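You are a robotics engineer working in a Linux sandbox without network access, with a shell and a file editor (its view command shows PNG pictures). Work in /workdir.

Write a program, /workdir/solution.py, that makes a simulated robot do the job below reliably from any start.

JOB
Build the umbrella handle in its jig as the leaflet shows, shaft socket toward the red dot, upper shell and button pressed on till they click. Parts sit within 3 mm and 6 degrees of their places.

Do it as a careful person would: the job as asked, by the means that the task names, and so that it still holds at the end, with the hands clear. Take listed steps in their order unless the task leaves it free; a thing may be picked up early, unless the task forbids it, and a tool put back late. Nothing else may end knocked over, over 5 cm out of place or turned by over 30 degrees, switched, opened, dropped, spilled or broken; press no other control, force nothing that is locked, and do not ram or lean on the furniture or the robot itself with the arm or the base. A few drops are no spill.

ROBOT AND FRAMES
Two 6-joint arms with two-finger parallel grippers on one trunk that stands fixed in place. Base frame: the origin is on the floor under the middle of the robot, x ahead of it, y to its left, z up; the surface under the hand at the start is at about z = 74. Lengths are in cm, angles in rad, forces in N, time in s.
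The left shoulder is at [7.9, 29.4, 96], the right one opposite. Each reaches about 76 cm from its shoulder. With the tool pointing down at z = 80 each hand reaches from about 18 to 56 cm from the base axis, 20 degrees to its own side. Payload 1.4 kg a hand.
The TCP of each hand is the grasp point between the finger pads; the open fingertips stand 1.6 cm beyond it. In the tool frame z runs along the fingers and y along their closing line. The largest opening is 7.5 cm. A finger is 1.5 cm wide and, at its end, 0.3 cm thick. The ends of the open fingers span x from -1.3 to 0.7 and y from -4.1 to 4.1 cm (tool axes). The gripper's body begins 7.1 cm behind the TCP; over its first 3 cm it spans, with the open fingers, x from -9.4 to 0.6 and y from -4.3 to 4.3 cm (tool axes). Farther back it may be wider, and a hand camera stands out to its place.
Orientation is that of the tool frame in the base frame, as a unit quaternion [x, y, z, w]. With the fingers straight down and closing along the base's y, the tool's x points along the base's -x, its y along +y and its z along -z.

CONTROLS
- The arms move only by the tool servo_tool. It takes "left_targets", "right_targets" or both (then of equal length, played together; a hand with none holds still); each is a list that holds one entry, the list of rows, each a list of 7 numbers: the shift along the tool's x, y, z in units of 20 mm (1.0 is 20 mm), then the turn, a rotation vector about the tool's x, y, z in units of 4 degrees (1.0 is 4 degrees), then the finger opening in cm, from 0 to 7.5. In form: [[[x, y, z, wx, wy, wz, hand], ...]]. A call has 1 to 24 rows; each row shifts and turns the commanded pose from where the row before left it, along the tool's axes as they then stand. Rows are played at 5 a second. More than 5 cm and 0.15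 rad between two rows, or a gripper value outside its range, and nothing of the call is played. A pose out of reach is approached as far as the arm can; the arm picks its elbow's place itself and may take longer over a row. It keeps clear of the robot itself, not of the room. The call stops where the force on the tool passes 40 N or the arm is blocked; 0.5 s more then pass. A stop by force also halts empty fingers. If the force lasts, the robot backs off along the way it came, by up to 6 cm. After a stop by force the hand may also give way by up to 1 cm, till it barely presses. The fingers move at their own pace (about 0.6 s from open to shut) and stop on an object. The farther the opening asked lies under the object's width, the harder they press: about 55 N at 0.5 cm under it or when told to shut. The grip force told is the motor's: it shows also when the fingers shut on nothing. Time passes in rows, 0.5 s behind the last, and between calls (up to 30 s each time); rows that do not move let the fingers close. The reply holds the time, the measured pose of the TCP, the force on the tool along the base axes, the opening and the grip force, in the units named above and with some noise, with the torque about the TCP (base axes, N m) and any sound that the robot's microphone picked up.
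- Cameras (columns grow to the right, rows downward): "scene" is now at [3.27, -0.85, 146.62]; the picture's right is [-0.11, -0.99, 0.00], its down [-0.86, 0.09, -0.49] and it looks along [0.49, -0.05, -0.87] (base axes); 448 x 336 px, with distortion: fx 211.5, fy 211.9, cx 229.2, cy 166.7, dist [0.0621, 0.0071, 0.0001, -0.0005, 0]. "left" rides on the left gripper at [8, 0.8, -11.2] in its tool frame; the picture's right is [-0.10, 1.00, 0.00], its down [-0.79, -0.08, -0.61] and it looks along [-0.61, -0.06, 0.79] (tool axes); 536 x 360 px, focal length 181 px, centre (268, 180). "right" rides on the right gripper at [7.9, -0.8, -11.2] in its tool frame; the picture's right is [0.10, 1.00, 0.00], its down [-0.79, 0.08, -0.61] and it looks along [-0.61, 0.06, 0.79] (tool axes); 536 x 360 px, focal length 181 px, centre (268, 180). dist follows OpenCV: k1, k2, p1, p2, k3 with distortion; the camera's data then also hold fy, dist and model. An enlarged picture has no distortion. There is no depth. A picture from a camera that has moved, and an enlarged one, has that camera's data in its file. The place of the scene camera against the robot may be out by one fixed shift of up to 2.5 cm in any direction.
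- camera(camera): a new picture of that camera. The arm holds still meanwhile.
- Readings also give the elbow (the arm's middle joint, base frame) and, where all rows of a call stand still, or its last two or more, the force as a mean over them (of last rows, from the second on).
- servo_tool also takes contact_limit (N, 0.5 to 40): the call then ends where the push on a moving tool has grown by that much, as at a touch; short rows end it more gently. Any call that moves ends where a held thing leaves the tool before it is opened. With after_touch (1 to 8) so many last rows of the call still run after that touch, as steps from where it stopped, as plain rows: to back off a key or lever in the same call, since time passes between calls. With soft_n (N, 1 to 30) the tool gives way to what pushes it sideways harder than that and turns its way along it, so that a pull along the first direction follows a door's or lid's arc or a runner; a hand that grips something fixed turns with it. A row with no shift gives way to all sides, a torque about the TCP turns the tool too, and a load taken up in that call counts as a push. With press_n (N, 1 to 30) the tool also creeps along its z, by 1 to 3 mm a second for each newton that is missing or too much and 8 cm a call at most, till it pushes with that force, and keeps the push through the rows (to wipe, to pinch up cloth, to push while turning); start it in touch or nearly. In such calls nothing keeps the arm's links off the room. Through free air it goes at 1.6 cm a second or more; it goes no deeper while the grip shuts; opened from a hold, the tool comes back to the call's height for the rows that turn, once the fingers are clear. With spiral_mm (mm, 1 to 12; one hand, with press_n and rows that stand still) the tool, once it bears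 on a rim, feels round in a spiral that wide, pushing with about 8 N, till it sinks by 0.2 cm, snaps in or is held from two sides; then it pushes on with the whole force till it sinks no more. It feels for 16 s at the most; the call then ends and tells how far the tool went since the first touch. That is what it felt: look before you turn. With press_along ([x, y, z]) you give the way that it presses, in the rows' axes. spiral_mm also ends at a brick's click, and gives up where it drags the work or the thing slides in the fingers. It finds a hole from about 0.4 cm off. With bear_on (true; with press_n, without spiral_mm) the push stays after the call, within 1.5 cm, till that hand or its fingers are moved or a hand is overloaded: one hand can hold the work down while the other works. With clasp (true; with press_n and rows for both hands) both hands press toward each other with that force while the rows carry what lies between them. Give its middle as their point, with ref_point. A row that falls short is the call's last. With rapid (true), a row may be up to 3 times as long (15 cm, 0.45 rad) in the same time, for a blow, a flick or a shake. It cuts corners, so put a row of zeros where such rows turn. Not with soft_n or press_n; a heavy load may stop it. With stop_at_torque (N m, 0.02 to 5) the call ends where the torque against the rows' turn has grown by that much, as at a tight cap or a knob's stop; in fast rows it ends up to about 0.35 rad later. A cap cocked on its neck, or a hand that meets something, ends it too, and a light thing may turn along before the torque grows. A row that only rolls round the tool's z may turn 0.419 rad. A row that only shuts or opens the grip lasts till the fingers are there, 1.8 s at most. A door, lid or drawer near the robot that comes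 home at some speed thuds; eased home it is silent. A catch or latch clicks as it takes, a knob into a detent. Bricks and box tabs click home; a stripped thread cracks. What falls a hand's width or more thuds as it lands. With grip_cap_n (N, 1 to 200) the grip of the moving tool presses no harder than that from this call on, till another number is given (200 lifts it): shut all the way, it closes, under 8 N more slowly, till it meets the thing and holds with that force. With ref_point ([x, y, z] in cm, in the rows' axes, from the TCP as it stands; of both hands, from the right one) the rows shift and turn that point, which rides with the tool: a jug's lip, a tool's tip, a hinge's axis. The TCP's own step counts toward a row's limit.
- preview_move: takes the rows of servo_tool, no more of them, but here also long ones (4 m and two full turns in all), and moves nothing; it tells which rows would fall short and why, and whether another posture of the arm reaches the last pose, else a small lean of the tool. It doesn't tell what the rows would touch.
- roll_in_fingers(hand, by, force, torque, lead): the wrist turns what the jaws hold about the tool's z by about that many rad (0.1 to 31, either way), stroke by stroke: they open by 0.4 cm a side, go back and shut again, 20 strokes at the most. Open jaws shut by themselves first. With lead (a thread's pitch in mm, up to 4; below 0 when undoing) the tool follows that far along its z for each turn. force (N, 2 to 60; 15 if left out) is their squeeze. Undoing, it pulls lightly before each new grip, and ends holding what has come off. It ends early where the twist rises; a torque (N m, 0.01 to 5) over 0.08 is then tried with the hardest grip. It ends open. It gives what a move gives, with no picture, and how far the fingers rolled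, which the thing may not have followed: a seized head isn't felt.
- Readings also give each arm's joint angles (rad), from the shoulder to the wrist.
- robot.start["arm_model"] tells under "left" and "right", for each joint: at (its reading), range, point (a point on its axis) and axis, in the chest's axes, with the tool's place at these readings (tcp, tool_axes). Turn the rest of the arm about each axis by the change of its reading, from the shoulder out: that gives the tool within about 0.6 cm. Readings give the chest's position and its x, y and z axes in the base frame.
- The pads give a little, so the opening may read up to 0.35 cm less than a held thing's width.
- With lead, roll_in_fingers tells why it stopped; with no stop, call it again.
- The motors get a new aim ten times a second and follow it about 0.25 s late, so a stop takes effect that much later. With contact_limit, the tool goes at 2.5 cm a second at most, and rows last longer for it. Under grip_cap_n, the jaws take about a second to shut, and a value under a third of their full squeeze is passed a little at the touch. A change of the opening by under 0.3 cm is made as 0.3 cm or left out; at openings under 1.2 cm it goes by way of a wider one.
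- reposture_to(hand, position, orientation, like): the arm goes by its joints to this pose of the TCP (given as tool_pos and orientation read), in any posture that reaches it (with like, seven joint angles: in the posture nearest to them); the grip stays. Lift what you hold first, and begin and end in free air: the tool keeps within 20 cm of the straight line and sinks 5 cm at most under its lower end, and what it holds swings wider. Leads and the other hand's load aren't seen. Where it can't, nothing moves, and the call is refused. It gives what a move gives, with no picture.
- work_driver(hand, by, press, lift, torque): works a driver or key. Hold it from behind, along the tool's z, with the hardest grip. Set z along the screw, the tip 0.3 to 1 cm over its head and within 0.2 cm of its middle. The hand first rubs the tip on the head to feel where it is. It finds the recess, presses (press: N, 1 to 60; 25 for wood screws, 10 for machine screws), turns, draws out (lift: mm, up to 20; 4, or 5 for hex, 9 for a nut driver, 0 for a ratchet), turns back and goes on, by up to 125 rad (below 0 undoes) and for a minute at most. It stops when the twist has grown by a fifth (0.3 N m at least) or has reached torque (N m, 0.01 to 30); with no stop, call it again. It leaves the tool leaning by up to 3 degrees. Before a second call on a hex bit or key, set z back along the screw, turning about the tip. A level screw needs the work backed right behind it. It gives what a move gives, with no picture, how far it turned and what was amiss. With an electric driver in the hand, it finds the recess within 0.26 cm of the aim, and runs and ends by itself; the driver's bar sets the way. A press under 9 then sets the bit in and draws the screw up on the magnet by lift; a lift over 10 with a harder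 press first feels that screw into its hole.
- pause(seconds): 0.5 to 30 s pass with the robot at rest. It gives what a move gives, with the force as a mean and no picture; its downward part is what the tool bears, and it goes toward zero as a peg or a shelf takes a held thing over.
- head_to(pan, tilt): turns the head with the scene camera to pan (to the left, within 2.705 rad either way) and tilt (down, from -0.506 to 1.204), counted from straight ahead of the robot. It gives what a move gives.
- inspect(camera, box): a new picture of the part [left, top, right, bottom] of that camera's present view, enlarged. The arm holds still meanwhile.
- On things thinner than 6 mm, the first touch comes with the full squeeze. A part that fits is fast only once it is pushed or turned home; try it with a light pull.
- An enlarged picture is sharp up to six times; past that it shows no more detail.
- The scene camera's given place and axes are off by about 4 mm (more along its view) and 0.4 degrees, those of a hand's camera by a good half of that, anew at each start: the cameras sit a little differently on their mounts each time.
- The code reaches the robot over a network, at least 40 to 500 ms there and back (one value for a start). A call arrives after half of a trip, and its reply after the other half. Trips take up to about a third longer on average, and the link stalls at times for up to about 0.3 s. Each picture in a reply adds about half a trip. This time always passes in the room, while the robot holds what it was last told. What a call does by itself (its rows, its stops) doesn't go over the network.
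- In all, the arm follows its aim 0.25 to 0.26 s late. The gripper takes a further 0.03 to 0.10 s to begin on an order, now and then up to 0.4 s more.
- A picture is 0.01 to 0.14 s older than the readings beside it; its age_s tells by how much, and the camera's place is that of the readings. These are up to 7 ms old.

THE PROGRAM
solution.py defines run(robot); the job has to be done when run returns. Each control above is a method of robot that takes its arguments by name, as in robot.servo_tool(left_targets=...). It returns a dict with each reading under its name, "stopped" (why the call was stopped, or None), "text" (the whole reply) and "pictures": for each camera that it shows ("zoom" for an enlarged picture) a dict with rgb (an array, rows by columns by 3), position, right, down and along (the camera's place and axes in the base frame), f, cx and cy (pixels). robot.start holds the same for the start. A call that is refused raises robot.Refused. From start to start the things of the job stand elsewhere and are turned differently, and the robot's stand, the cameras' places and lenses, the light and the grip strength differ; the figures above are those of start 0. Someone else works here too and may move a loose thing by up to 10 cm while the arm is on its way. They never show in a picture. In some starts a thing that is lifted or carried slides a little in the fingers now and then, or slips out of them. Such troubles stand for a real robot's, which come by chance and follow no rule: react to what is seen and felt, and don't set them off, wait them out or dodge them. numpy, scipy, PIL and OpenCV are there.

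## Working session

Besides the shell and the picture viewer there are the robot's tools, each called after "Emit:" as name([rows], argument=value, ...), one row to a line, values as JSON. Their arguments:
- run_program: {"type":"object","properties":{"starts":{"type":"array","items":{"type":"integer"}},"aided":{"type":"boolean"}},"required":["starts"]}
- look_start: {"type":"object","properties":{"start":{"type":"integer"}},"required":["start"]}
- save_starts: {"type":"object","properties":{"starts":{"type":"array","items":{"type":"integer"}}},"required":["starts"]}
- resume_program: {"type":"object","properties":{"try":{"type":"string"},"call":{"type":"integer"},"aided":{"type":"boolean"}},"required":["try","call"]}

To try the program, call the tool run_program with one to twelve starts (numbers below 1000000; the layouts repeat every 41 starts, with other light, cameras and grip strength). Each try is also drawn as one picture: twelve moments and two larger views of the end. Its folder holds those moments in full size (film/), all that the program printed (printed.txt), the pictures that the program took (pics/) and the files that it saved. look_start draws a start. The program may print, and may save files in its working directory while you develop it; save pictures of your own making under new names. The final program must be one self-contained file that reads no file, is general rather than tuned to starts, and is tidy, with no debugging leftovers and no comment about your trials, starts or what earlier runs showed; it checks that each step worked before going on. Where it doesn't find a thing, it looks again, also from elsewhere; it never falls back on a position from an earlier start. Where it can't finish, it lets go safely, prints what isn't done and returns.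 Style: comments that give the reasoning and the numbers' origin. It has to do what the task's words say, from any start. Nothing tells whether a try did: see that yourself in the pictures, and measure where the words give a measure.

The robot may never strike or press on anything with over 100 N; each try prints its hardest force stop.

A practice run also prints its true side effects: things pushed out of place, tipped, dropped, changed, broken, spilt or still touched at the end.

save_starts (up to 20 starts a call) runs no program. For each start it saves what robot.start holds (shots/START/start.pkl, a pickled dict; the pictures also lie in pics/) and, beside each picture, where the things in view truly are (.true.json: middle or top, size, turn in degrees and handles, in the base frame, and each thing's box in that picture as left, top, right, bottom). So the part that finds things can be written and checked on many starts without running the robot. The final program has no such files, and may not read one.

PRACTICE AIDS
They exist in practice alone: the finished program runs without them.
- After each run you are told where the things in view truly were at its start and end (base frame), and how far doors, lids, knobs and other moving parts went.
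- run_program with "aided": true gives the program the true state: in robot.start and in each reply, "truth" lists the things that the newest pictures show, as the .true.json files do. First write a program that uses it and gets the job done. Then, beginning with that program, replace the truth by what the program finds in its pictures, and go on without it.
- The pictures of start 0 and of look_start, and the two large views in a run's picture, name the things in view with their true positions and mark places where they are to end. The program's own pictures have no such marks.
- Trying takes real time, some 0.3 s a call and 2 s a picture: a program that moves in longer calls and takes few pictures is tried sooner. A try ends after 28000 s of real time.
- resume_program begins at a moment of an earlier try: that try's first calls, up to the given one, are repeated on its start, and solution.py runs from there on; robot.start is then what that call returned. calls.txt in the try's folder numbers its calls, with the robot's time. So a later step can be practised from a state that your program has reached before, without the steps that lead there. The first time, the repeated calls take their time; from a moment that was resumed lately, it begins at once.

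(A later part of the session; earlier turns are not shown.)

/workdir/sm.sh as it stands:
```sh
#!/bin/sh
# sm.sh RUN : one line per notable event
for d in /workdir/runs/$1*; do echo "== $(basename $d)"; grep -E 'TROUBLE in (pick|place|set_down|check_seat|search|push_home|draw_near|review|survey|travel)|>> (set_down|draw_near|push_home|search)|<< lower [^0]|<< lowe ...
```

```bash
cd /workdir; cat src/80_job.py | sed -n 1,420p
```

```text
# ----------------------------------------------------------------------------
# The job
# ----------------------------------------------------------------------------

GRIP_FORCE = 40
# Push fits go home under 6 to 30 N; the robot stops a move at 40.
PRESS_FORCE = 32
# Where to aim when a part has come to rest on a rim: along and across the
# camera's line of sight, which is the less certain way, about the play apart.
PECKS = [(0, 0), (0.1, 0), (-0.1, 0), (0.2, 0), (-0.2, 0), (0, 0.1), (0, -0.1)]
# A part sits if it is this near to its seat: cm sideways, cm up, rad. The job allows
# 0.3 cm and 6 degrees; a part that is caught on a rib is 0.7 cm up or leans by over 10.
SITS = np.array([0.25, 0.3, np.radians(5)])
# How far a part that was let go over its seat is likely to be off it: if all went well, and if it is caught.
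SEATED, CAUGHT = np.array([(0.08, 0.08, 0.15, 0.04, 0.04, 0.04), (0.25, 0.25, 0.45, 0.2, 0.2, 0.2)])
ATTEMPTS = 15


class Job:
    def __init__(self, robot):
        self.room = Room(robot)
        self.arms, self.things = self.room.arms, self.room.things
        self.planner = Planner(self.room)
        # shaken: a hand has been at the jig since the shell was last found in its place.
        self.done, self.shaken = set(), False
        # The views that the present step's searches have used; a new search should differ.
        self.views = []

    # ---- Finding the things

    def survey(self):
        room = self.room
        unsure = [arm for arm in self.arms if not room.calibrate(arm)]
        for arm in self.arms:
            room.park(arm)
        # There is another background behind the fingers now.
        for arm in unsure:
            room.calibrate(arm)
        room.find_workplace()
        for part in (LOWER, UPPER, BUTTON, EYE, BLOCK, CATCH, SOCKET, SPRING):
            room.find(room.scene, room.overview, part)
        room.chart()
        for arm in self.arms:
            self.learn_errors(arm)
        room.chart()
        # A part that has not been seen could be run over.
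        for step in STEPS:
            if not self.things[step.part].seen:
                self.search(step)

    def misses_jig(self, arm, distance, elevations, used):
        """Takes the arm's camera to a new view of the jig; true if it fails to show where it is expected."""
        room, jig = self.room, self.things[JIG]
        return room.go_and_see([arm], jig.pose[:3, 3], distance, elevations, used) and not room.look(arm.camera, jig)

    def learn_errors(self, arm):
        """Three views of the jig tell the errors of an arm's joints, and the head's; each has two tries."""
        used = []
        for distance, elevations in ((30, (60, 75)), (25, (55, 70)), (23, (45, 60))):
            if self.misses_jig(arm, distance, elevations, used):
                self.misses_jig(arm, distance, elevations, used)

    def confirm(self, thing):
        """Whether a find shows from another side too; a shadow or a false pose does not."""
        room, part, jig = self.room, thing.part, self.things[JIG]
        for _ in range(3):
            middle = apply(thing.pose, part.middle)
            arm = (room.go_and_see(self.arms, middle, 19, (55, 70, 85), self.views)
                   or room.go_and_see(self.arms, middle, 25, (35, 45, 60, 75), self.views))
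            if not arm:
                break
            on_jig = thing.parent is not room.table
            if on_jig:
                room.look(arm.camera, jig)
            thing.loosen(np.repeat((0.15, 0.05), 3))
            if room.look(arm.camera, thing, 0.68):
                return True
            # From one side, a part that leans toward the camera looks much like one that leans away.
            if not on_jig or not room.find_on_jig(arm.camera, room.snap(arm.camera, [middle], part.radius + 1.5), part):
                break
        thing.seen = False
        return False

    def scan_table(self, part, place):
        """Searches the table within 10 cm of a place with a hand's camera."""
        room, target = self.room, np.r_[place[:2], self.room.level]
        arm = room.go_and_see(self.arms, target, 24, (45, 60, 75, 88), self.views)
        ring = target + np.c_[circle(0, 0, 10, 8), np.zeros(8)]
        return arm and room.find(arm.camera, room.snap(arm.camera, ring, 1), part, True)

    def scan_jig(self, step):
        """Searches the jig and the shell with a hand's camera."""
        room, jig = self.room, self.things[JIG]
        arm = room.go_and_see(self.arms, jig.pose[:3, 3], 20, (65, 75, 88), self.views)
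        if not arm or not room.look(arm.camera, jig):
            return False
        picture = room.snap(arm.camera, apply(jig.pose, JIG.corners), 2)
        # Once its turn has come, the part may have fallen into its seat, where little of it shows.
        if self.done.issuperset(STEPS[:STEPS.index(step)]) and self.shows_at_seat(step, arm.camera, picture, SEATED):
            return True
        return room.find_on_jig(arm.camera, picture, step.part)

    def scan(self, step, place):
        """Whether the step's part is found round a place on the table, or on the jig if the place is JIG."""
        found = self.scan_jig(step) if place is JIG else self.scan_table(step.part, place)
        return bool(found) and self.confirm(self.things[step.part])

    def search(self, step):
        """Looks where the part last was, then with the head, then all over with the hands; true if found."""
        room, part = self.room, step.part
        thing, jig = self.things[part], self.things[JIG].pose
        last = thing.pose[:3, 3] if thing.parent else jig[:3, 3]
        off_jig = JIG.depth(apply(inverse(jig), [last]))[0]
        # What has slipped from a hand may have flown on for 9 cm.
        near = [JIG, last, JIG, last, JIG] if off_jig < 9 * self.shaken else [last]
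        if thing.parent and any(self.scan(step, place) for place in near):
            return True
        for arm in self.arms:
            room.park(arm)
        room.take_overview()
        # From that far a letter on a box can pass for a small part, so the head only gives a hint.
        hints = [thing.pose[:3, 3]] if room.find(room.scene, room.overview, part, True, 0.5) else []
        thing.seen = False
        # Places 13 cm apart before and beside the leaflet; those that the head does not see well come first.
        grid = TableView.GRID[40::65, ::65].reshape(-1, 2)
        before = apply(inverse(self.things[LEAFLET].pose), np.c_[grid, np.full(len(grid), TABLE)])[:, 1] < 2
        grid = grid[before & (TableView.lookup(room.inland, grid) > -4)
                    & (np.linalg.norm(grid - jig[:2, 3], axis=1) < WORKPLACE - 10)]
        grid = grid[np.argsort(np.linalg.norm(grid - last[:2], axis=1) + 3 * TableView.lookup(room.free, grid))]
        # The jig has the most places to hide in, so it gets a look from a new side every so often.
        rounds = [[last, JIG, *some] for some in np.array_split(grid, 3)]
        return any(self.scan(step, place) for place in 2 * sum(rounds, hints))

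    # ---- Checking

    def sight(self, arm, thing, least):
        """Measures a part on the table, which the hand may have brushed."""
        if not self.room.look(arm.camera, thing, least):
            thing.loosen(np.repeat((0.25, 0.05), 3))
            thing.seen = self.room.look(arm.camera, thing, 0.7)
            if not thing.seen:
                raise Trouble(f'the {thing.part.name} is not where it was')

    def check_hold(self, arm, picture=None):
        """Measures how the part sits in the fingers; it may have slid since the last look."""
        room, thing = self.room, arm.held
        if arm.gap < arm.hold.width - 0.6:
            raise Trouble(f'the {thing.part.name} has left the fingers')
        for doubt, least in ((0.01 if picture else 0.03, 0.68), (0.15, 0.68), (0.3, 0.6)):
            thing.loosen(np.repeat((doubt, 0.7 * doubt), 3))
            if room.observe(arm.camera, picture, thing, least) if picture else room.look(arm.camera, thing, least):
                return
        raise Trouble(f'the {thing.part.name} does not show in the fingers')

    def watch(self, arm, step):
        """Measures what the step's part goes onto, and the part itself if it is held.

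        Returns the picture, or None if what it goes onto does not show.
        """
        room, shows = self.room, True
        points = np.vstack([apply(self.things[part].pose, part.corners) for part in (step.part, LOWER)])
        picture = room.snap(arm.camera, points, 0.4)
        base = self.things[step.base]
        if step.part is UPPER:
            # It hides the lower shell, and the jig round them tells as much.
            room.observe(arm.camera, picture, self.things[JIG], 0.5)
            room.observe(arm.camera, picture, base, 0.5)
        elif not room.observe(arm.camera, picture, base, 0.5):
            base.loosen(np.repeat((0.15, 0.02), 3))
            shows = room.look(arm.camera, base, 0.55)
        if arm.held:
            self.check_hold(arm, picture)
        return picture if shows else None

    def misfit(self, step):
        """How far the part is off its seat, in shares of what is allowed."""
        part, off = step.part, inverse(self.room.seat_of(step)) @ self.things[step.part].pose
        miss = apply(off, part.middle) - part.middle
        angle = tilt_of(off)
        if part.turns:
            angle = np.linalg.norm(rot_vector((off @ repeats_of(part))[:, :3, :3]), axis=1).min()
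        return np.max(np.array([np.linalg.norm(miss[:2]), abs(miss[2]), angle]) / SITS)

    def shows_at_seat(self, step, camera, picture, doubt):
        """Forgets where the part was, and looks for it within that doubt of its seat."""
        room, thing = self.room, self.things[step.part]
        repeat = min(repeats_of(step.part), key=lambda repeat: np.linalg.norm(
            (room.seat_of(step) @ repeat - thing.pose)[:3, :3]))
        thing.restart(self.things[step.base], step.seat @ repeat, doubt)
        thing.seen = room.observe(camera, picture, thing, 0.68)
        return thing.seen

    def shows_again(self, thing, camera, picture, doubt):
        thing.loosen(doubt)
        return self.room.observe(camera, picture, thing, 0.68)

    def check_seat(self, step, arm):
        """Whether a part that should be in its seat is: seen from where the hand is, then from two more sides."""
        room, thing, used = self.room, self.things[step.part], []
        # The views in a row that agree on where the part is, and how many have to.
        agreed, needed, pictures = 0, 1, 0
        for view in range(3):
            if view or arm is None:
                arm = room.go_and_see(self.arms, room.seat_of(step)[:3, 3], 19, (55, 70, 85), used) or arm
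            if arm is None:
                break
            room.look(arm.camera, self.things[JIG])
            picture = self.watch(arm, step)
            if not picture:
                continue
            pictures += 1
            if agreed and any(self.shows_again(thing, arm.camera, picture, 0.4 * doubt) for doubt in (SEATED, CAUGHT)):
                agreed += 1
            else:
                agreed = int(any(self.shows_at_seat(step, arm.camera, picture, doubt) for doubt in (SEATED, CAUGHT)))
            if agreed >= needed and self.misfit(step) < 1:
                return True
            if agreed:
                # It takes two views to outweigh one that has shown it off its seat.
                needed = 2
        if not pictures:
            raise Trouble(f'the {step.base.name} does not show in its place')
        return False

    # ---- Taking and letting go

    def pick(self, thing, hold):
        room, arm, name = self.room, hold.arm, thing.part.name

        def goal(back=0.0):
            return thing.pose @ shift(*back * hold.back) @ hold.hand

        room.park(room.other(arm))
        room.travel(arm, goal(4.0))
        arm.grip(hold.width + hold.spare)
        room.let_slide(thing, 0.2, 0.05)
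        self.sight(arm, thing, 0.65)
        if room.is_reversed(arm.camera, thing):
            raise Trouble(f'the {name} lies the other way round')
        arm.move(goal(2.0), pace=0.5)
        self.sight(arm, thing, 0.65)
        arm.move(goal(0.2), pace=0.5)
        for _ in range(5):
            self.sight(arm, thing, 0.55)
            miss = (goal() - arm.pose)[:3, 3]
            if np.all(np.abs(miss) < (0.13, 0.13, 0.08)):
                break
            if (arm.reading - arm.aim)[2, 3] > 1:
                raise Trouble(f'the fingers are held up over the {name}')
            arm.glide(shift(*0.8 * miss) @ arm.aim)
        arm.grip(max(hold.width - 1.0, 0), grip_cap_n=GRIP_FORCE)
        if not -0.4 < arm.gap - hold.width < (0.2 if hold.grip else 0.9):
            room.let_slide(thing, 0.4, 0.2)
            raise Trouble(f'the fingers did not close on the {name}')
        thing.hand_over(arm)
        arm.held, arm.hold = thing, hold
        # The jaws have drawn it to their middle and may have turned it.
        thing.local = shift(y=-apply(thing.local, hold.centre)[1]) @ thing.local
        thing.loosen(np.repeat((0.05, 0.03) if hold.grip else (0.15, 0.15), 3))
        arm.rise(1.5)
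        self.check_hold(arm)

    def let_go(self, arm):
        """Opens the fingers as wide as there is room for, and lifts the hand off."""
        openings = np.minimum(arm.gap + np.array([RELEASE_SPARE, 1.1, PICK_SPARE]), arm.OPEN)
        gaps = self.room.clearance(arm, np.tile(arm.joints, (3, 1)), openings, mind_other=False)
        arm.grip(openings[np.flatnonzero(gaps >= min(gaps[0], 0.15))[-1]])
        if arm.gap < arm.opening - 0.15:
            # The tips bear on the shell's walls from inside, and would lift it.
            arm.grip(arm.gap - 0.3)
        if arm.held:
            arm.held.hand_over(self.room.table)
        arm.held = None
        arm.rise(3.0)

    def set_down(self, step, arm, onward):
        """Puts the held part on bare table, where one of the onward holds can take it."""
        room, thing = self.room, arm.held

        def goal(height):
            hand = inverse(thing.local)
            return raised(spot, height) @ least_lean(step.part, hand, arm.hold.width)[0] @ hand

        cost, spot = self.planner.best_stop(step, arm.hold, inverse(thing.local), onward)
        if np.isinf(cost):
            raise Trouble(f'no place to set the {step.part.name} down')
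        room.travel(arm, goal(1.8))
        thing.loosen(np.repeat((0.1, 0.1), 3))
        room.look(arm.camera, thing)
        arm.move(goal(0.8), pace=0.5)
        bottom = goal(-0.3)
        self.lower(arm, lambda: bottom, 0.6)
        spot[:2, 3] = thing.pose[:2, 3]
        self.let_go(arm)
        room.lay_down(thing, spot, 0.3)
        thing.seen = room.look(arm.camera, thing, 0.65)

    def draw_near(self, thing, arm, hand, way):
        """Drags a part over the table with the shut fingertips."""
        room, on_part = self.room, inverse(thing.pose) @ hand
        room.park(room.other(arm))
        room.travel(arm, raised(hand, 3.0))
        arm.grip(3.0)
        room.let_slide(thing, 0.2, 0.05)
        self.sight(arm, thing, 0.65)
        arm.grip(0, grip_cap_n=GRIP_FORCE)
        arm.move(raised(thing.pose @ on_part, 1.0), pace=0.5)
        self.lower(arm, lambda: raised(thing.pose @ on_part, -0.7), 0.7, lambda: room.look(arm.camera, thing))
        start = arm.pose
        # The arm sags less as it draws in, so the aim sinks to keep up the push.
        arm.glide(shift(*way[:2], -0.3) @ arm.aim, pace=0.3)
        room.lay_down(thing, shift(*(arm.pose - start)[:2, 3]) @ thing.pose, 0.8)
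        arm.rise(3.0)
        arm.grip(4.0)
        thing.seen = room.look(arm.camera, thing, 0.65)

    # ---- Putting in

    def seating(self, step, arm):
        """The part's turn and the height to let go at that suit how it sits in the fingers."""
        thing, hold = arm.held, arm.hold
        options = list(itertools.product(repeats_of(step.part), (0, 0.1, 0.2, 0.3)))
        hands = np.array([self.room.seat_of(step) @ shift(z=hold.grip.lift + more) @ repeat @ inverse(thing.local)
                          for repeat, more in options])
        costs = self.planner.rate(arm, hands, hold.width + RELEASE_SPARE, [thing])
        # A second choice should not turn the hand round over the shell.
        costs += [10 * more for _, more in options] + 0.2 * np.linalg.norm(hands[:, :3, 0] - arm.pose[:3, 0], axis=1)
        if np.isinf(costs.min()):
            raise Trouble(f'the {step.part.name} sits too badly in the fingers')
        repeat, more = options[costs.argmin()]
        return repeat, hold.grip.lift + more

    def place(self, step, arm):
        room, thing = self.room, arm.held

        def goal(height):
            return shift(*aside) @ room.seat_of(step) @ shift(z=height) @ repeat @ inverse(thing.local)

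        def go_down(*more):
            left = self.lower(arm, lambda: goal(lift), *more)
            # Snaps hold a part up by under 0.3 cm. If it is held up a little each time, that is the fingers on a rib.
            caught = lift + left > 0.3 and (step.one_rim or tries < 2)
            return left * (caught or left > 0.25)

        aside = error = np.zeros(3)
        for _ in range(3):
            # If the part has slid on the way, the hand has to stand otherwise.
            repeat, lift = self.seating(step, arm)
            if np.linalg.norm(between(arm.pose, goal(step.entry + 1.6)) * np.repeat((1, 10), 3)) < 1.5:
                break
            room.travel(arm, goal(step.entry + 1.6))
            self.check_hold(arm)
        room.look(arm.camera, self.things[JIG])
        sight = unit((thing.pose - arm.camera.pose)[:3, 3])
        axes = turn(z=np.arctan2(sight[1], sight[0]))[:3, :2]
        for tries, peck in enumerate([PECKS[0]] * step.one_rim + PECKS):
            aside = error + axes @ peck
            if step.base is not JIG:
                room.let_slide(self.things[LOWER], 0.05, 0.01)
            # Lower down, the hand's shade may hide the shell; from here it has to show.
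            if not self.watch(arm, step):
                raise Trouble(f'the {step.base.name} does not show in its place')
            arm.move(goal(step.entry + 0.7), pace=0.4)
            left = go_down(step.entry - lift, lambda: self.watch(arm, step))
            # Where there is but one rim, the height of the touch tells the error along the line of sight.
            surprise = np.clip(lift + left - step.entry, -0.35, 0.35) * step.one_rim
            if left and abs(surprise) > 0.07:
                error = error + sight * surprise / sight[2]
            elif left and self.sweep(arm, axes):
                left = go_down(np.inf)
            self.watch(arm, step)
            if arm.snapped or (not left and np.linalg.norm((goal(lift) - arm.pose)[:2, 3]) < 0.5):
                if step.base is JIG:
                    # The shell's rounded foot can perch 1 mm up on an end stop; rubbed, it slides off.
                    self.lower(arm, lambda: goal(-0.6), np.inf)
                    self.sweep(arm, axes)
                return
            arm.rise(max(0, step.entry + 1.2 - (arm.pose - goal(0))[2, 3]))
            self.check_hold(arm)
        raise Trouble(f'the {step.part.name} does not go in')

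    def lower(self, arm, goal, entry, watch=None):
        """Lowers the hand onto goal() in short steps; returns how far over it it is held up, or 0.

        From entry cm over the goal on, the part may touch what it has to pass.
        """
        lags, waits = [], 0
        for _ in range(30):
            if watch and (arm.pose - goal())[2, 3] > entry - 0.2:
                watch()
            miss, twist = (goal() - arm.pose)[:3, 3], rot_vector(arm.pose[:3, :3].T @ goal()[:3, :3])
            above, lag = -miss[2] - entry, (arm.reading - arm.aim)[:3, 3]
            if miss[2] > -0.08:
                return 0.0
            # In free air the hand trails its aim by up to 4 mm; each one more is a push of 0.5 N.
            if above > 0.4 or not lags:
                lags.append(np.clip(lag[2], 0, 0.4))
            if lag[2] > np.median(lags) + (1.2 if above > 0.4 else 0.6 if above > -0.35 else 0.9):
                break
            aside = 0.6 * miss[:2]
            # Against a wall the aim would run away, and the part would bind.
            aside[(np.abs(lag[:2]) > 0.5) & (aside * lag[:2] < 0)] = 0
            waiting = 0 < above < 0.45 and np.linalg.norm(miss[:2]) > 0.08 and waits < 4
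            waits += waiting
            down = 0.0 if waiting else min(0.22 if above > -0.35 else 0.3, 0.05 - miss[2])
            arm.glide(shift(*aside, -down) @ arm.aim @ turn(*0.4 * twist * (above > 0)), rest=2)
        return -miss[2]

    @staticmethod
    def sweep(arm, axes):
        """Rubs the part lightly over the rim that it rests on; true if it sinks in.

        The aim swings by up to 7 mm, of which the soft arm passes on about half.
        """
        height, middle = arm.reading[2, 3], raised(arm.aim, 0.35)
        for size in (0.45, 0.7):
            angles = np.arange(1, 19) * 2 * np.pi / 9
            asides = size * np.c_[np.sin(angles), 0.6 * np.sin(1.5 * angles)] @ axes.T
            arm.play([shift(*aside) @ middle for aside in asides] + [middle] * 2)
            if arm.reading[2, 3] < height - 0.2:
```

```bash
cd /workdir; cat src/80_job.py | sed -n 420,601p; cat src/35_steps.py
```

```text
            if arm.reading[2, 3] < height - 0.2:
                return True
        return False

    @staticmethod
    def press(arm, force):
        """Pushes down, by 2 N more each time, till a snap is heard or up to force; then eases off."""
        start, joints = arm.reading, arm.joints[None]
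        for push in np.arange(2, 1.4 * force, 2):
            moved, aim = (arm.reading - start)[:3, 3], arm.chain.bearing_down(joints, push)[0]
            # A snap takes 0.2 cm and the arm bends by 0.025 cm a newton; more means that the fingers slide.
            sliding = np.linalg.norm(moved[:2]) > 0.45 or -moved[2] > 0.6 + 0.025 * push
            if arm.snapped or sliding or np.linalg.norm((aim - arm.reading)[:3, 3]) > Chain.MOST_LAG:
                break
            if arm.glide(aim, pace=0.4)[arm.side + '_mean force'][2] > force:
                break
        arm.glide(start, pace=0.6)

    def push_home(self, step):
        """Presses on a part that lies loosely in its place with the shut fingers; true if it clicks."""
        room, thing = self.room, self.things[step.part]
        corners = step.part.corners
        top = corners[corners[:, 2] > step.part.high[2] - 0.1].mean(0)
        hands = np.array([Grip(top[0], 0, top[2], 0).hand(yaw, pitch)
                          for yaw in np.radians(np.arange(0, 360, 15)) for pitch in PITCHES])
        # The more upright the fingers, the less they slide.
        costs = np.array([self.planner.rate(arm, thing.pose @ hands, 0, [thing], True) + 8 * hands[:, 2, 2]
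                          for arm in self.arms])
        if np.isinf(costs.min()):
            raise Trouble(f'no way to press on the {step.part.name}')
        arm, hand = self.arms[costs.min(1).argmin()], hands[costs.min(0).argmin()]
        room.park(room.other(arm))
        room.travel(arm, raised(thing.pose @ hand, 2.5))
        room.look(arm.camera, self.things[JIG])
        arm.grip(0, grip_cap_n=GRIP_FORCE)
        arm.move(raised(thing.pose @ hand, 0.9), pace=0.4)
        self.lower(arm, lambda: raised(thing.pose @ hand, -0.8), 0.8, lambda: room.look(arm.camera, self.things[JIG]))
        # A part that only has to slide in gets a light push.
        self.press(arm, PRESS_FORCE if step.clicks else 5)
        arm.rise(2.5)
        arm.grip(4.0)
        return arm.snapped if step.clicks else self.check_seat(step, arm)

    # ---- The steps

    def advance(self, step):
        """Does the next thing that brings the part toward its seat; true once it is there."""
        thing = self.things[step.part]
        lost = not thing.seen
        if lost and not self.search(step):
            raise Lost(f'the {step.part.name} is nowhere in sight')
        if self.shaken and step.base is LOWER and not (step.part is UPPER and self.misfit(step) < 8):
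            self.review(STEPS[:STEPS.index(step) if step.part is UPPER else 1])
        self.shaken = False
        if step.part in REVERSIBLE and thing.pose[:3, 2] @ (-0.7, 0, 1) < 0:
            # Its upper side is then the one that a hand reaches more easily.
            thing.turn_over(shift(*step.part.middle) @ turn(x=np.pi) @ shift(*-step.part.middle))
        if lost and self.misfit(step) < 4:
            return self.settle(step, None)
        hold, onward = self.planner.plan(step)
        drag = self.planner.needs_drag(thing, hold) and self.planner.drag(thing)
        if drag:
            self.draw_near(thing, *drag)
            return False
        if hold is None:
            thing.seen = False
            raise Trouble(f'no way to take the {step.part.name} to its place')
        arm = hold.arm
        self.pick(thing, hold)
        if onward:
            self.set_down(step, arm, onward)
            return False
        self.shaken = True
        self.place(step, arm)
        if step.clicks:
            self.press(arm, step.clicks)
        self.let_go(arm)
        if not self.settle(step, arm):
            raise Trouble(f'the {step.part.name} does not sit')
        self.shaken = False
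        return True

    def has_clicked(self, step):
        return step.clicks and any(arm.snapped for arm in self.arms)

    def settle(self, step, arm):
        """Checks a part that lies in or near its seat, and pushes it home if that is all it lacks."""
        sits = self.check_seat(step, arm)
        if self.has_clicked(step) or (sits and not step.clicks):
            return True
        return self.things[step.part].seen and self.misfit(step) < 2.2 and self.push_home(step)

    def recover(self, step):
        """After a mishap: gets the hands clear, and sets down what one of them still holds."""
        for arm in self.arms:
            thing = arm.held
            if thing:
                # A stop halts the fingers; only when they have shut again does their gap tell.
                arm.glide(arm.aim, rest=5)
            if thing and arm.gap < arm.hold.width - 0.6:
                thing.hand_over(self.room.table)
                arm.held, thing.seen = None, False
            elif arm.snapped if thing else arm.gap > arm.opening + 0.3:
                # A part that has clicked home would take the whole handle up with it.
                self.let_go(arm)
            if arm.pose[2, 3] < self.room.level + 8:
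                arm.rise(2.5)
            if arm.held:
                self.set_down(step, arm, self.planner.best_few(self.planner.seating_holds(step)))

    def recheck_arms(self):
        """A mishap may come of a false picture that has spoiled an arm's errors; the jig, being fixed, tells."""
        for arm in [arm for arm in self.arms if not self.room.is_parked(arm)]:
            if all(self.misses_jig(arm, 25, (55, 70), self.views) for _ in range(2)):
                arm.forget()
                self.learn_errors(arm)

    def install(self, step):
        troubled, self.planner.mishaps, self.views = False, [], []
        for arm in self.arms:
            arm.snapped = False
        for _ in range(ATTEMPTS):
            try:
                if troubled:
                    self.recover(step)
                    self.recheck_arms()
                troubled = False
                if self.has_clicked(step) or self.advance(step):
                    self.done.add(step)
                    return
            except Trouble as trouble:
                print(f'{step.part.name}: {trouble}')
                troubled = True
                self.planner.mishaps.append({arm: arm.pose for arm in self.arms})
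        raise Lost(f'the {step.part.name} would not go into its place')

    def build(self):
        try:
            self.survey()
        except Trouble as trouble:
            print(f'looking round: {trouble}')
            self.survey()
        for step in STEPS:
            # The upper shell will hide all else, so that gets a last look first.
            self.shaken |= step.part is UPPER
            self.install(step)

    def review(self, steps):
        """Looks over the parts of these steps, and puts back any that has shifted."""
        arm = self.room.go_and_see(self.arms, self.things[LOWER].pose[:3, 3], 19, (70, 85), [])
        for step in steps:
            # The catch hides the spring, but sits at its height only on top of it.
            if step.part is not SPRING and not self.check_seat(step, arm):
                self.done.discard(step)
                self.install(step)
                arm = None

    def finish(self):
        """Leaves the hands empty and clear."""
        for arm in self.arms:
            try:
                if arm.held:
                    self.recover(next(step for step in STEPS if step.part is arm.held.part))
            except Trouble:
                # With nowhere better to go, the part is let down where it is till it touches.
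                bottom = raised(arm.pose, self.room.level - arm.pose[2, 3])
                self.lower(arm, lambda: bottom, 0)
                self.let_go(arm)
        for arm in self.arms:
            self.room.park(arm)


def run(robot):
    job = Job(robot)
    for stage in (job.build, job.finish):
        try:
            stage()
        except Exception as trouble:
            # Whatever has ended the work, the hands still have to be emptied and cleared.
            print(f'Giving up: {trouble}')
    missing = [step.part.name for step in STEPS if step not in job.done]
    print('Not in place: ' + ', '.join(missing) if missing else 'The handle is built.')
class Grip:
    """A way to take a part: the jaws close round (x, 0), across it or end to end.

    tips is the fingertips' height over the part's foot. lift is how far over
    its seat the part is let go, so that the fingers stay clear of the shell.
    """

    def __init__(self, x, width, tips, lift, end_to_end=False):
        self.x, self.width, self.tips, self.lift = x, width, tips, lift
        self.yaw = np.pi / 2 * end_to_end

    def hand(self, yaw, pitch):
        """The hand's pose in the part's frame; pitch leans the hand toward its camera."""
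        lean = turn(y=-pitch) @ np.diag([-1, 1, -1, 1.0])
        pad = apply(lean, PAD)
        lowest = pad[:, 2].min()
        middle = pad[pad[:, 2] < lowest + 0.5, 0].mean()
        return shift(self.x) @ turn(z=self.yaw + yaw) @ shift(-middle, 0, self.tips - lowest) @ lean


# Points on the end of a pad in tool axes: 1.05 cm wide at the tip, the back at 45 degrees.
PAD = np.array([(x, 0, z) for z in np.arange(1.6, 0, -0.05) for x in np.arange(0.6, z - 2.06, -0.05)])


class Step:
    """One step of the leaflet: part goes onto base at seat.

    entry is the height over the seat at which it first may touch something;
    with one_rim, there is no other height at which it can get stuck. A part
    that clicks is first pressed on while held, with up to that many newtons.
    """

    def __init__(self, part, base, seat, entry, grips, one_rim=False, clicks=0):
        self.part, self.base, self.seat = part, base, shift(*seat)
        self.entry, self.grips, self.one_rim, self.clicks = entry, grips, one_rim, clicks


STEPS = [
    Step(LOWER, JIG, (0, 0, 0), 0.75, [Grip(0, 3.8, 0.4, 0)]),
    Step(SOCKET, LOWER, (3.75, 0, 0.38), 0.75, [Grip(0, 3.4, 1.0, 0.05, True), Grip(0.26, 2, 1.05, 0.25)]),
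    Step(EYE, LOWER, (-5.03, 0, 0.38), 1.0, [Grip(-0.8, 1.8, 0.3, 0)]),
    Step(BLOCK, LOWER, (-2.46, 0, 0.38), 0.75, [Grip(0, 1.8, 0.9, 0.3), Grip(0, 1.2, 0.9, 0.3, True)]),
    Step(SPRING, LOWER, (-0.3, 0, 0.38), 2.0, [Grip(0, 1.05, 0.25, 1.25)], one_rim=True),
    Step(CATCH, LOWER, (0.2, 0, 1.28), 1.1, [Grip(-0.5, 1.4, 0.35, 0.25)], one_rim=True),
    Step(UPPER, LOWER, (0, 0, 1.33), 0.7, [Grip(0, 3.8, 0.4, 0)], clicks=24),
    Step(BUTTON, UPPER, (-0.3, 0, 1.58), 0.42, [Grip(0, 1.8, 0.6, 0.1)], clicks=14)]


def diameters(centre, width, frame=np.eye(4), count=8):
    """The pinches across something round, whose axis is the frame's z."""
    return [(centre, frame[:3, :3] @ (np.cos(a), np.sin(a), 0), width) for a in np.arange(count) * np.pi / count]


# Where else a part can be pinched to fetch or right it: middle, closing line and width.
X, Y, Z = np.eye(3)
PINCHES = {
    LOWER: [((x, 0, 0.85), Y, 3.8) for x in (-3, -1.5, 0, 1.5, 3)] + diameters((-0.3, 0, 2.15), 0.6),
    SOCKET: [((x, 0, 1), line, 2) for x in (-1.5, 0.26) for line in (Y, Z)] + [((0, 0, 1), X, 3.4)]
            + diameters((1.2, 0, 1), 1.4, ALONG_X, 6),
    EYE: [((1.17, 0, 0.7), Y, 1.8), ((0, 0, 0.7), X, 3.15), ((1.17, 0, 0.5), Z, 1), ((-0.68, 0, 0.5), Z, 1)]
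         + diameters((-0.68, 0, 0.7), 1.8),
    BLOCK: [((0, 0, z), line, width) for z in (0.85, 1.2) for line, width in ((X, 1.2), (Y, 1.8))]
           + [((0, 0, 0.85), Z, 1.7)],
    SPRING: diameters((0, 0, 0.6), 1.05, count=16),
    CATCH: [((-0.5, 0, 0.7), Y, 1.4), ((0, 0, 0.7), X, 2.6), ((-0.2, 0, 0.5), Z, 1)],
    UPPER: [((x, 0, 0.8), Y, 3.8) for x in (-3, -1.5, 0, 1.5, 3)] + diameters((-0.3, 0, 1.95), 2.42),
    BUTTON: diameters((0, 0, 0.75), 1.8, count=16) + [((0, 0, 0.6), Z, 1.1)]}


def resting(part, x=0.0, y=0.0):
    """The part rolled about x or y by so many quarter turns, lying with its middle over the origin."""
    rolled = turn(x * np.pi / 2, y * np.pi / 2)
    return shift(*-apply(rolled, part.middle)[:2], -apply(rolled, part.corners)[:, 2].min()) @ rolled


# How else than upright a part may come to rest after a fall, as far as it looks different then.
TUMBLED = {part: [resting(part, *turns) for turns in ways] for part, ways in {
    LOWER: [(1, 0)], SOCKET: [(0, -1)], EYE: [(1, 0)], BLOCK: [(0, 1), (1, 0)], SPRING: [(1, 0)],
    CATCH: [(1, 0)], UPPER: [(1, 0), (2, 0)], BUTTON: [(1, 0)], JIG: []}.items()}
# These are the same upside down.
REVERSIBLE = (SOCKET, EYE, BLOCK, SPRING, CATCH)
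```

```bash
cd /workdir; ./sm.sh 048_start217 | head -70; cat lg.sh; cat dev/hooks.py | head -120
```

```text
== 048_start217
48 |0|;93 lower 0.57;95 sweep False 0.03
100 |1|
138 |2|
179 |3|
232 |4|
277 |5|;322 lower 0.81;324 sweep True -0.54;330 lower 0.12;380 lower 1.2;412 lower 0.13;431 lower 1.22;462 lower 0.12;489 lower 1.21;518 lower 0.12;522 place the catch does not go in;525 set_down catch left;537 lower 0.35
606 |6|;662 lower 0.12;670 snap@13N
676 |7|;723 snap@-0N;
#!/bin/sh
# lg.sh RUN from-regex nlines [grep -v pattern]
d=$(ls -d /workdir/runs/$1* | head -1)
awk "/$2/,0" $d/log.txt | grep -v -E "${4:-XXXX}" | sed -E 's/dq \[[^]]*\]//; s/  */ /g; s/\[ /[/g; s/ \]/]/g; s/([0-9]\.[0-9][0-9])[0-9]/\1/g; s/([^0-9])0\./\1./g; s/ share / sh /' | cut -c1-170 | head -${3:-60}

# ======================= DEBUG HOOKS (development only) =======================
import sys as _sys, time as _time, traceback as _tb, pickle as _pk, os as _os
np.set_printoptions(precision=3, suppress=True, linewidth=220)
_LOG = open('log.txt', 'w')
_S = dict(n=0, calls=0, clock=0.0, truth={}, reply=None, img=0)
_os.makedirs('ov', exist_ok=True)
def _log(*a):
    print(f"[{_S['calls']:4d} {_S['clock']:7.1f}]", *a, file=_LOG); _LOG.flush()
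class _Proxy:
    def __init__(s, r): s._r = r; s.start = r.start; s.Refused = r.Refused
    def __getattr__(s, name):
        f = getattr(s._r, name)
        def g(**k):
            rep = f(**k); _S['calls'] += 1; _S['reply'] = rep
            _S['clock'] = rep.get('clock', _S['clock'])
            if rep.get('truth'):
                tr = rep['truth']
                _S['truth'].update(tr if isinstance(tr, dict) else {t['name']: t for t in tr})
            if name != 'inspect':
                opt = {a: b for a, b in k.items() if 'targets' not in a}
                side = 'left' if 'left_targets' in k else 'right'
                extra = [l for l in rep['text'].splitlines() if any(w in l.lower() for w in ('sound', 'click', 'thud', 'stop', 'short', 'slid', 'left the', 'heard', 'crack'))]
                if opt or rep['stopped'] or extra or _S.get('verbose'):
                    _log('   ', name, side, opt, 'STOP' if rep['stopped'] else '', rep['stopped'] or '', extra, 'pos', rep.get(side + '_tool_pos'), 'F', rep.get(side + '_mean force', rep.get(side + '_ft_force')), 'gap', rep.get(side + '_finger_gap'), rep.get(side + '_gripper_force'))
            return rep
        return g
def _bgr(pic, g=180): return np.ascontiguousarray(np.clip(pic.colours * np.array([1.05, 1, .82]) * g, 0, 255).astype(np.uint8)[:, :, ::-1])
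def _crop(pic, shape, T, T0, others=(), size=360, txt='', pad=1.35):
    c = pic.project(apply(T, shape.middle)); r = pad * shape.radius * pic.f / T[2, 3] + 6; s = size / (2 * r)
    A = np.array([[s, 0, size / 2 - s * c[0]], [0, s, size / 2 - s * c[1]]]); im = cv2.warpAffine(_bgr(pic), A, (size, size), flags=cv2.INTER_CUBIC)
    e = Edges(pic, shape, T, others)
    for (u, v), o in zip(e.pixels * s + A[:, 2], e.outline): cv2.circle(im, (int(round(u)), int(round(v))), 1 if size > 500 else 0, (0, 255, 0) if o else (255, 0, 255), -1)
    for i, t in enumerate(txt.split('\n')): cv2.putText(im, t, (2, 12 + 14 * i), 0, 0.42, (0, 255, 255), 1)
    return im
def _truth(part):
    for n, t in _S['truth'].items():
        if part.name in n: return t
def _terr(thing):
    t = _truth(thing.part)
    if not t: return ''
    c = apply(thing.pose, thing.part.corners); m = (c.min(0) + c.max(0)) / 2
    return f"est-true {m - t['centre']}"
_search_near = search_near
def search_near(picture, part, expected, covariance, slack, others=()):
    fit = _search_near(picture, part, expected, covariance, slack, others); _S['fit'] = (fit, expected, covariance + slack, others); return fit
_observe = Room.observe
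def _obs(self, camera, picture, thing, *a, **k):
    _S['fit'] = None
    good = _observe(self, camera, picture, thing, *a, **k)
    if _S['fit'] is None:
        _log('observe', camera.name, thing.part.name, 'no picture'); return good
    fit, exp, cov, others = _S['fit']; off = between(exp, fit.pose); _S['img'] += 1
    m = off @ np.linalg.solve(cov, off)
    _log(f"#{_S['img']:03d} {camera.name:5s} {thing.part.name:12s} {'ok ' if good else 'BAD'} sup {fit.support:.2f} col {fit.colour:.2f} share {fit.share:.2f} chi {m:5.1f} d {fit.pose[2,3]:.0f} off {off[:3]} {np.degrees(off[3:]).round(1)}", _terr(thing) if _S.get('terr') else '')
    name = f"ov/{_S['img']:03d}"
    cv2.imwrite(name + '.jpg', _crop(picture, thing.part, fit.pose, exp, others, txt=f"#{_S['img']} {camera.name} {thing.part.name} {'ok' if good else 'BAD'}\nsup {fit.support:.2f} col {fit.colour:.2f} chi {m:.0f}"), [1, 92])
    names = {id(v): k for k, v in globals().items() if isinstance(v, Shape)}; names.update({id(v): k for k, v in FINGERS.items()})
    _pk.dump(dict(col=np.float16(picture.colours), f=picture.f, c=picture.centre, part=names[id(thing.part)], exp=exp, cov=cov, fit=fit.pose, cam=camera.pose, camname=camera.name, good=good,
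                  others=[(names[id(s)], w) for s, w in others], truth=dict(_S['truth'])), open(name + '.pkl', 'wb'))
    return good
Room.observe = _obs
_watch = Job.watch
def _wt(self, arm, step):
    r = _watch(self, arm, step); T = inverse(self.room.seat_of(step)) @ self.things[step.part].pose
    _log('   watch rel', T[:3, 3], np.degrees(rot_vector(T[:3, :3])).round(1)); return r
Job.watch = _wt
def _wrap(cls, name, show=lambda *a, **k: ''):
    f = getattr(cls, name, None)
    if f is None: return
    def g(*a, **k):
        _log('>>', name, show(*a, **k)); t0 = _time.process_time()
        try: r = f(*a, **k)
        except Trouble as e:
            _log('<< TROUBLE in', name, e); raise
        except Lost: raise
        except Exception:
            if name == 'build': _log(_tb.format_exc())
            raise
        if isinstance(r, (bool, np.bool_)): _log('<<', name, r)
        return r
    setattr(cls, name, g)
def _desc(*a, **k):
    out = []
    for x in a[1:]:
        if isinstance(x, Step): out.append(x.part.name)
        elif isinstance(x, Part): out.append(x.name)
        elif isinstance(x, Thing): out.append(x.part.name)
        elif isinstance(x, Arm): out.append(x.side)
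        elif isinstance(x, Camera): out.append(x.name)
        elif isinstance(x, Hold): out.append(f'{x.arm.side} w{x.width} {"grip" if x.grip else "LOOSE"} pitch {np.degrees(np.arctan2(-x.hand[2,0],-x.hand[2,2])):.0f} cost {x.cost:.1f}')
        elif isinstance(x, np.ndarray) and x.shape == (4, 4): out.append(str(x[:3, 3].round(1)))
    return ' '.join(out)
for _c, _ns in ((Room, 'calibrate travel find find_on_jig take_overview is_reversed'), (Planner, 'plan'), (Job, ' '.join(n for n in vars(Job) if not n.startswith('_') and not n.startswith('rate') and n not in ('seat_of', 'steer', 'watch', 'sweep', 'press', 'seating', 'check_hold', 'misfit', 'sight', 'lower', 'advance', 'settle', 'has_clicked', 'shows_again', 'scan_table', 'scan_jig') and callable(getattr(Job, n))))):
    for _n in _ns.split(): _wrap(_c, _n, _desc)
_misfit = Job.misfit
def _mf(self, step):
    r = _misfit(self, step); T = inverse(self.room.seat_of(step)) @ self.things[step.part].pose
    _log('   misfit', step.part.name, round(r, 2), T[:3, 3], np.degrees(rot_vector(T[:3, :3])).round(1)); return r
Job.misfit = _mf
_lower = Job.lower
def _lw(self, *a, **k):
    r = _lower(self, *a, **k); _log('<< lower', round(r, 2)); return r
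Job.lower = _lw
_sweep = Job.sweep
def _sw(arm, sight):
    z = arm.reading[2, 3]; r = _sweep(arm, sight); _log('   sweep', r, round(arm.reading[2, 3] - z, 2)); return r
Job.sweep = staticmethod(_sw)
_glide = Arm.glide
def _gl(self, aim, *a, **k):
    r = _glide(self, aim, *a, **k); rep = _S['reply']
    d = (self.reading - self.aim)[:3, 3]; job = _S.get('job'); rel = ''
    if self.held and job:
        st = [s for s in STEPS if s.part is self.held.part][0]; T = inverse(job.room.seat_of(st)) @ self.held.pose
        if np.linalg.norm(T[:3, 3]) < 6: rel = f'rel {T[:3,3]} {np.degrees(rot_vector(T[:3,:3])).round(1)}'
    _log(' gl', self.side[0], self.pose[:3, 3].round(2), 'r-a', d.round(2), 'dq', np.int32((self.joints - self.chain.solve(self.aim[None], self.joints)[0][0]) * 1e3), 'F', rep.get(self.side + '_mean force'), 'gap', self.gap, rel)
    return r
Arm.glide = _gl
_grip = Arm.grip
def _gr(self, opening, **k):
```

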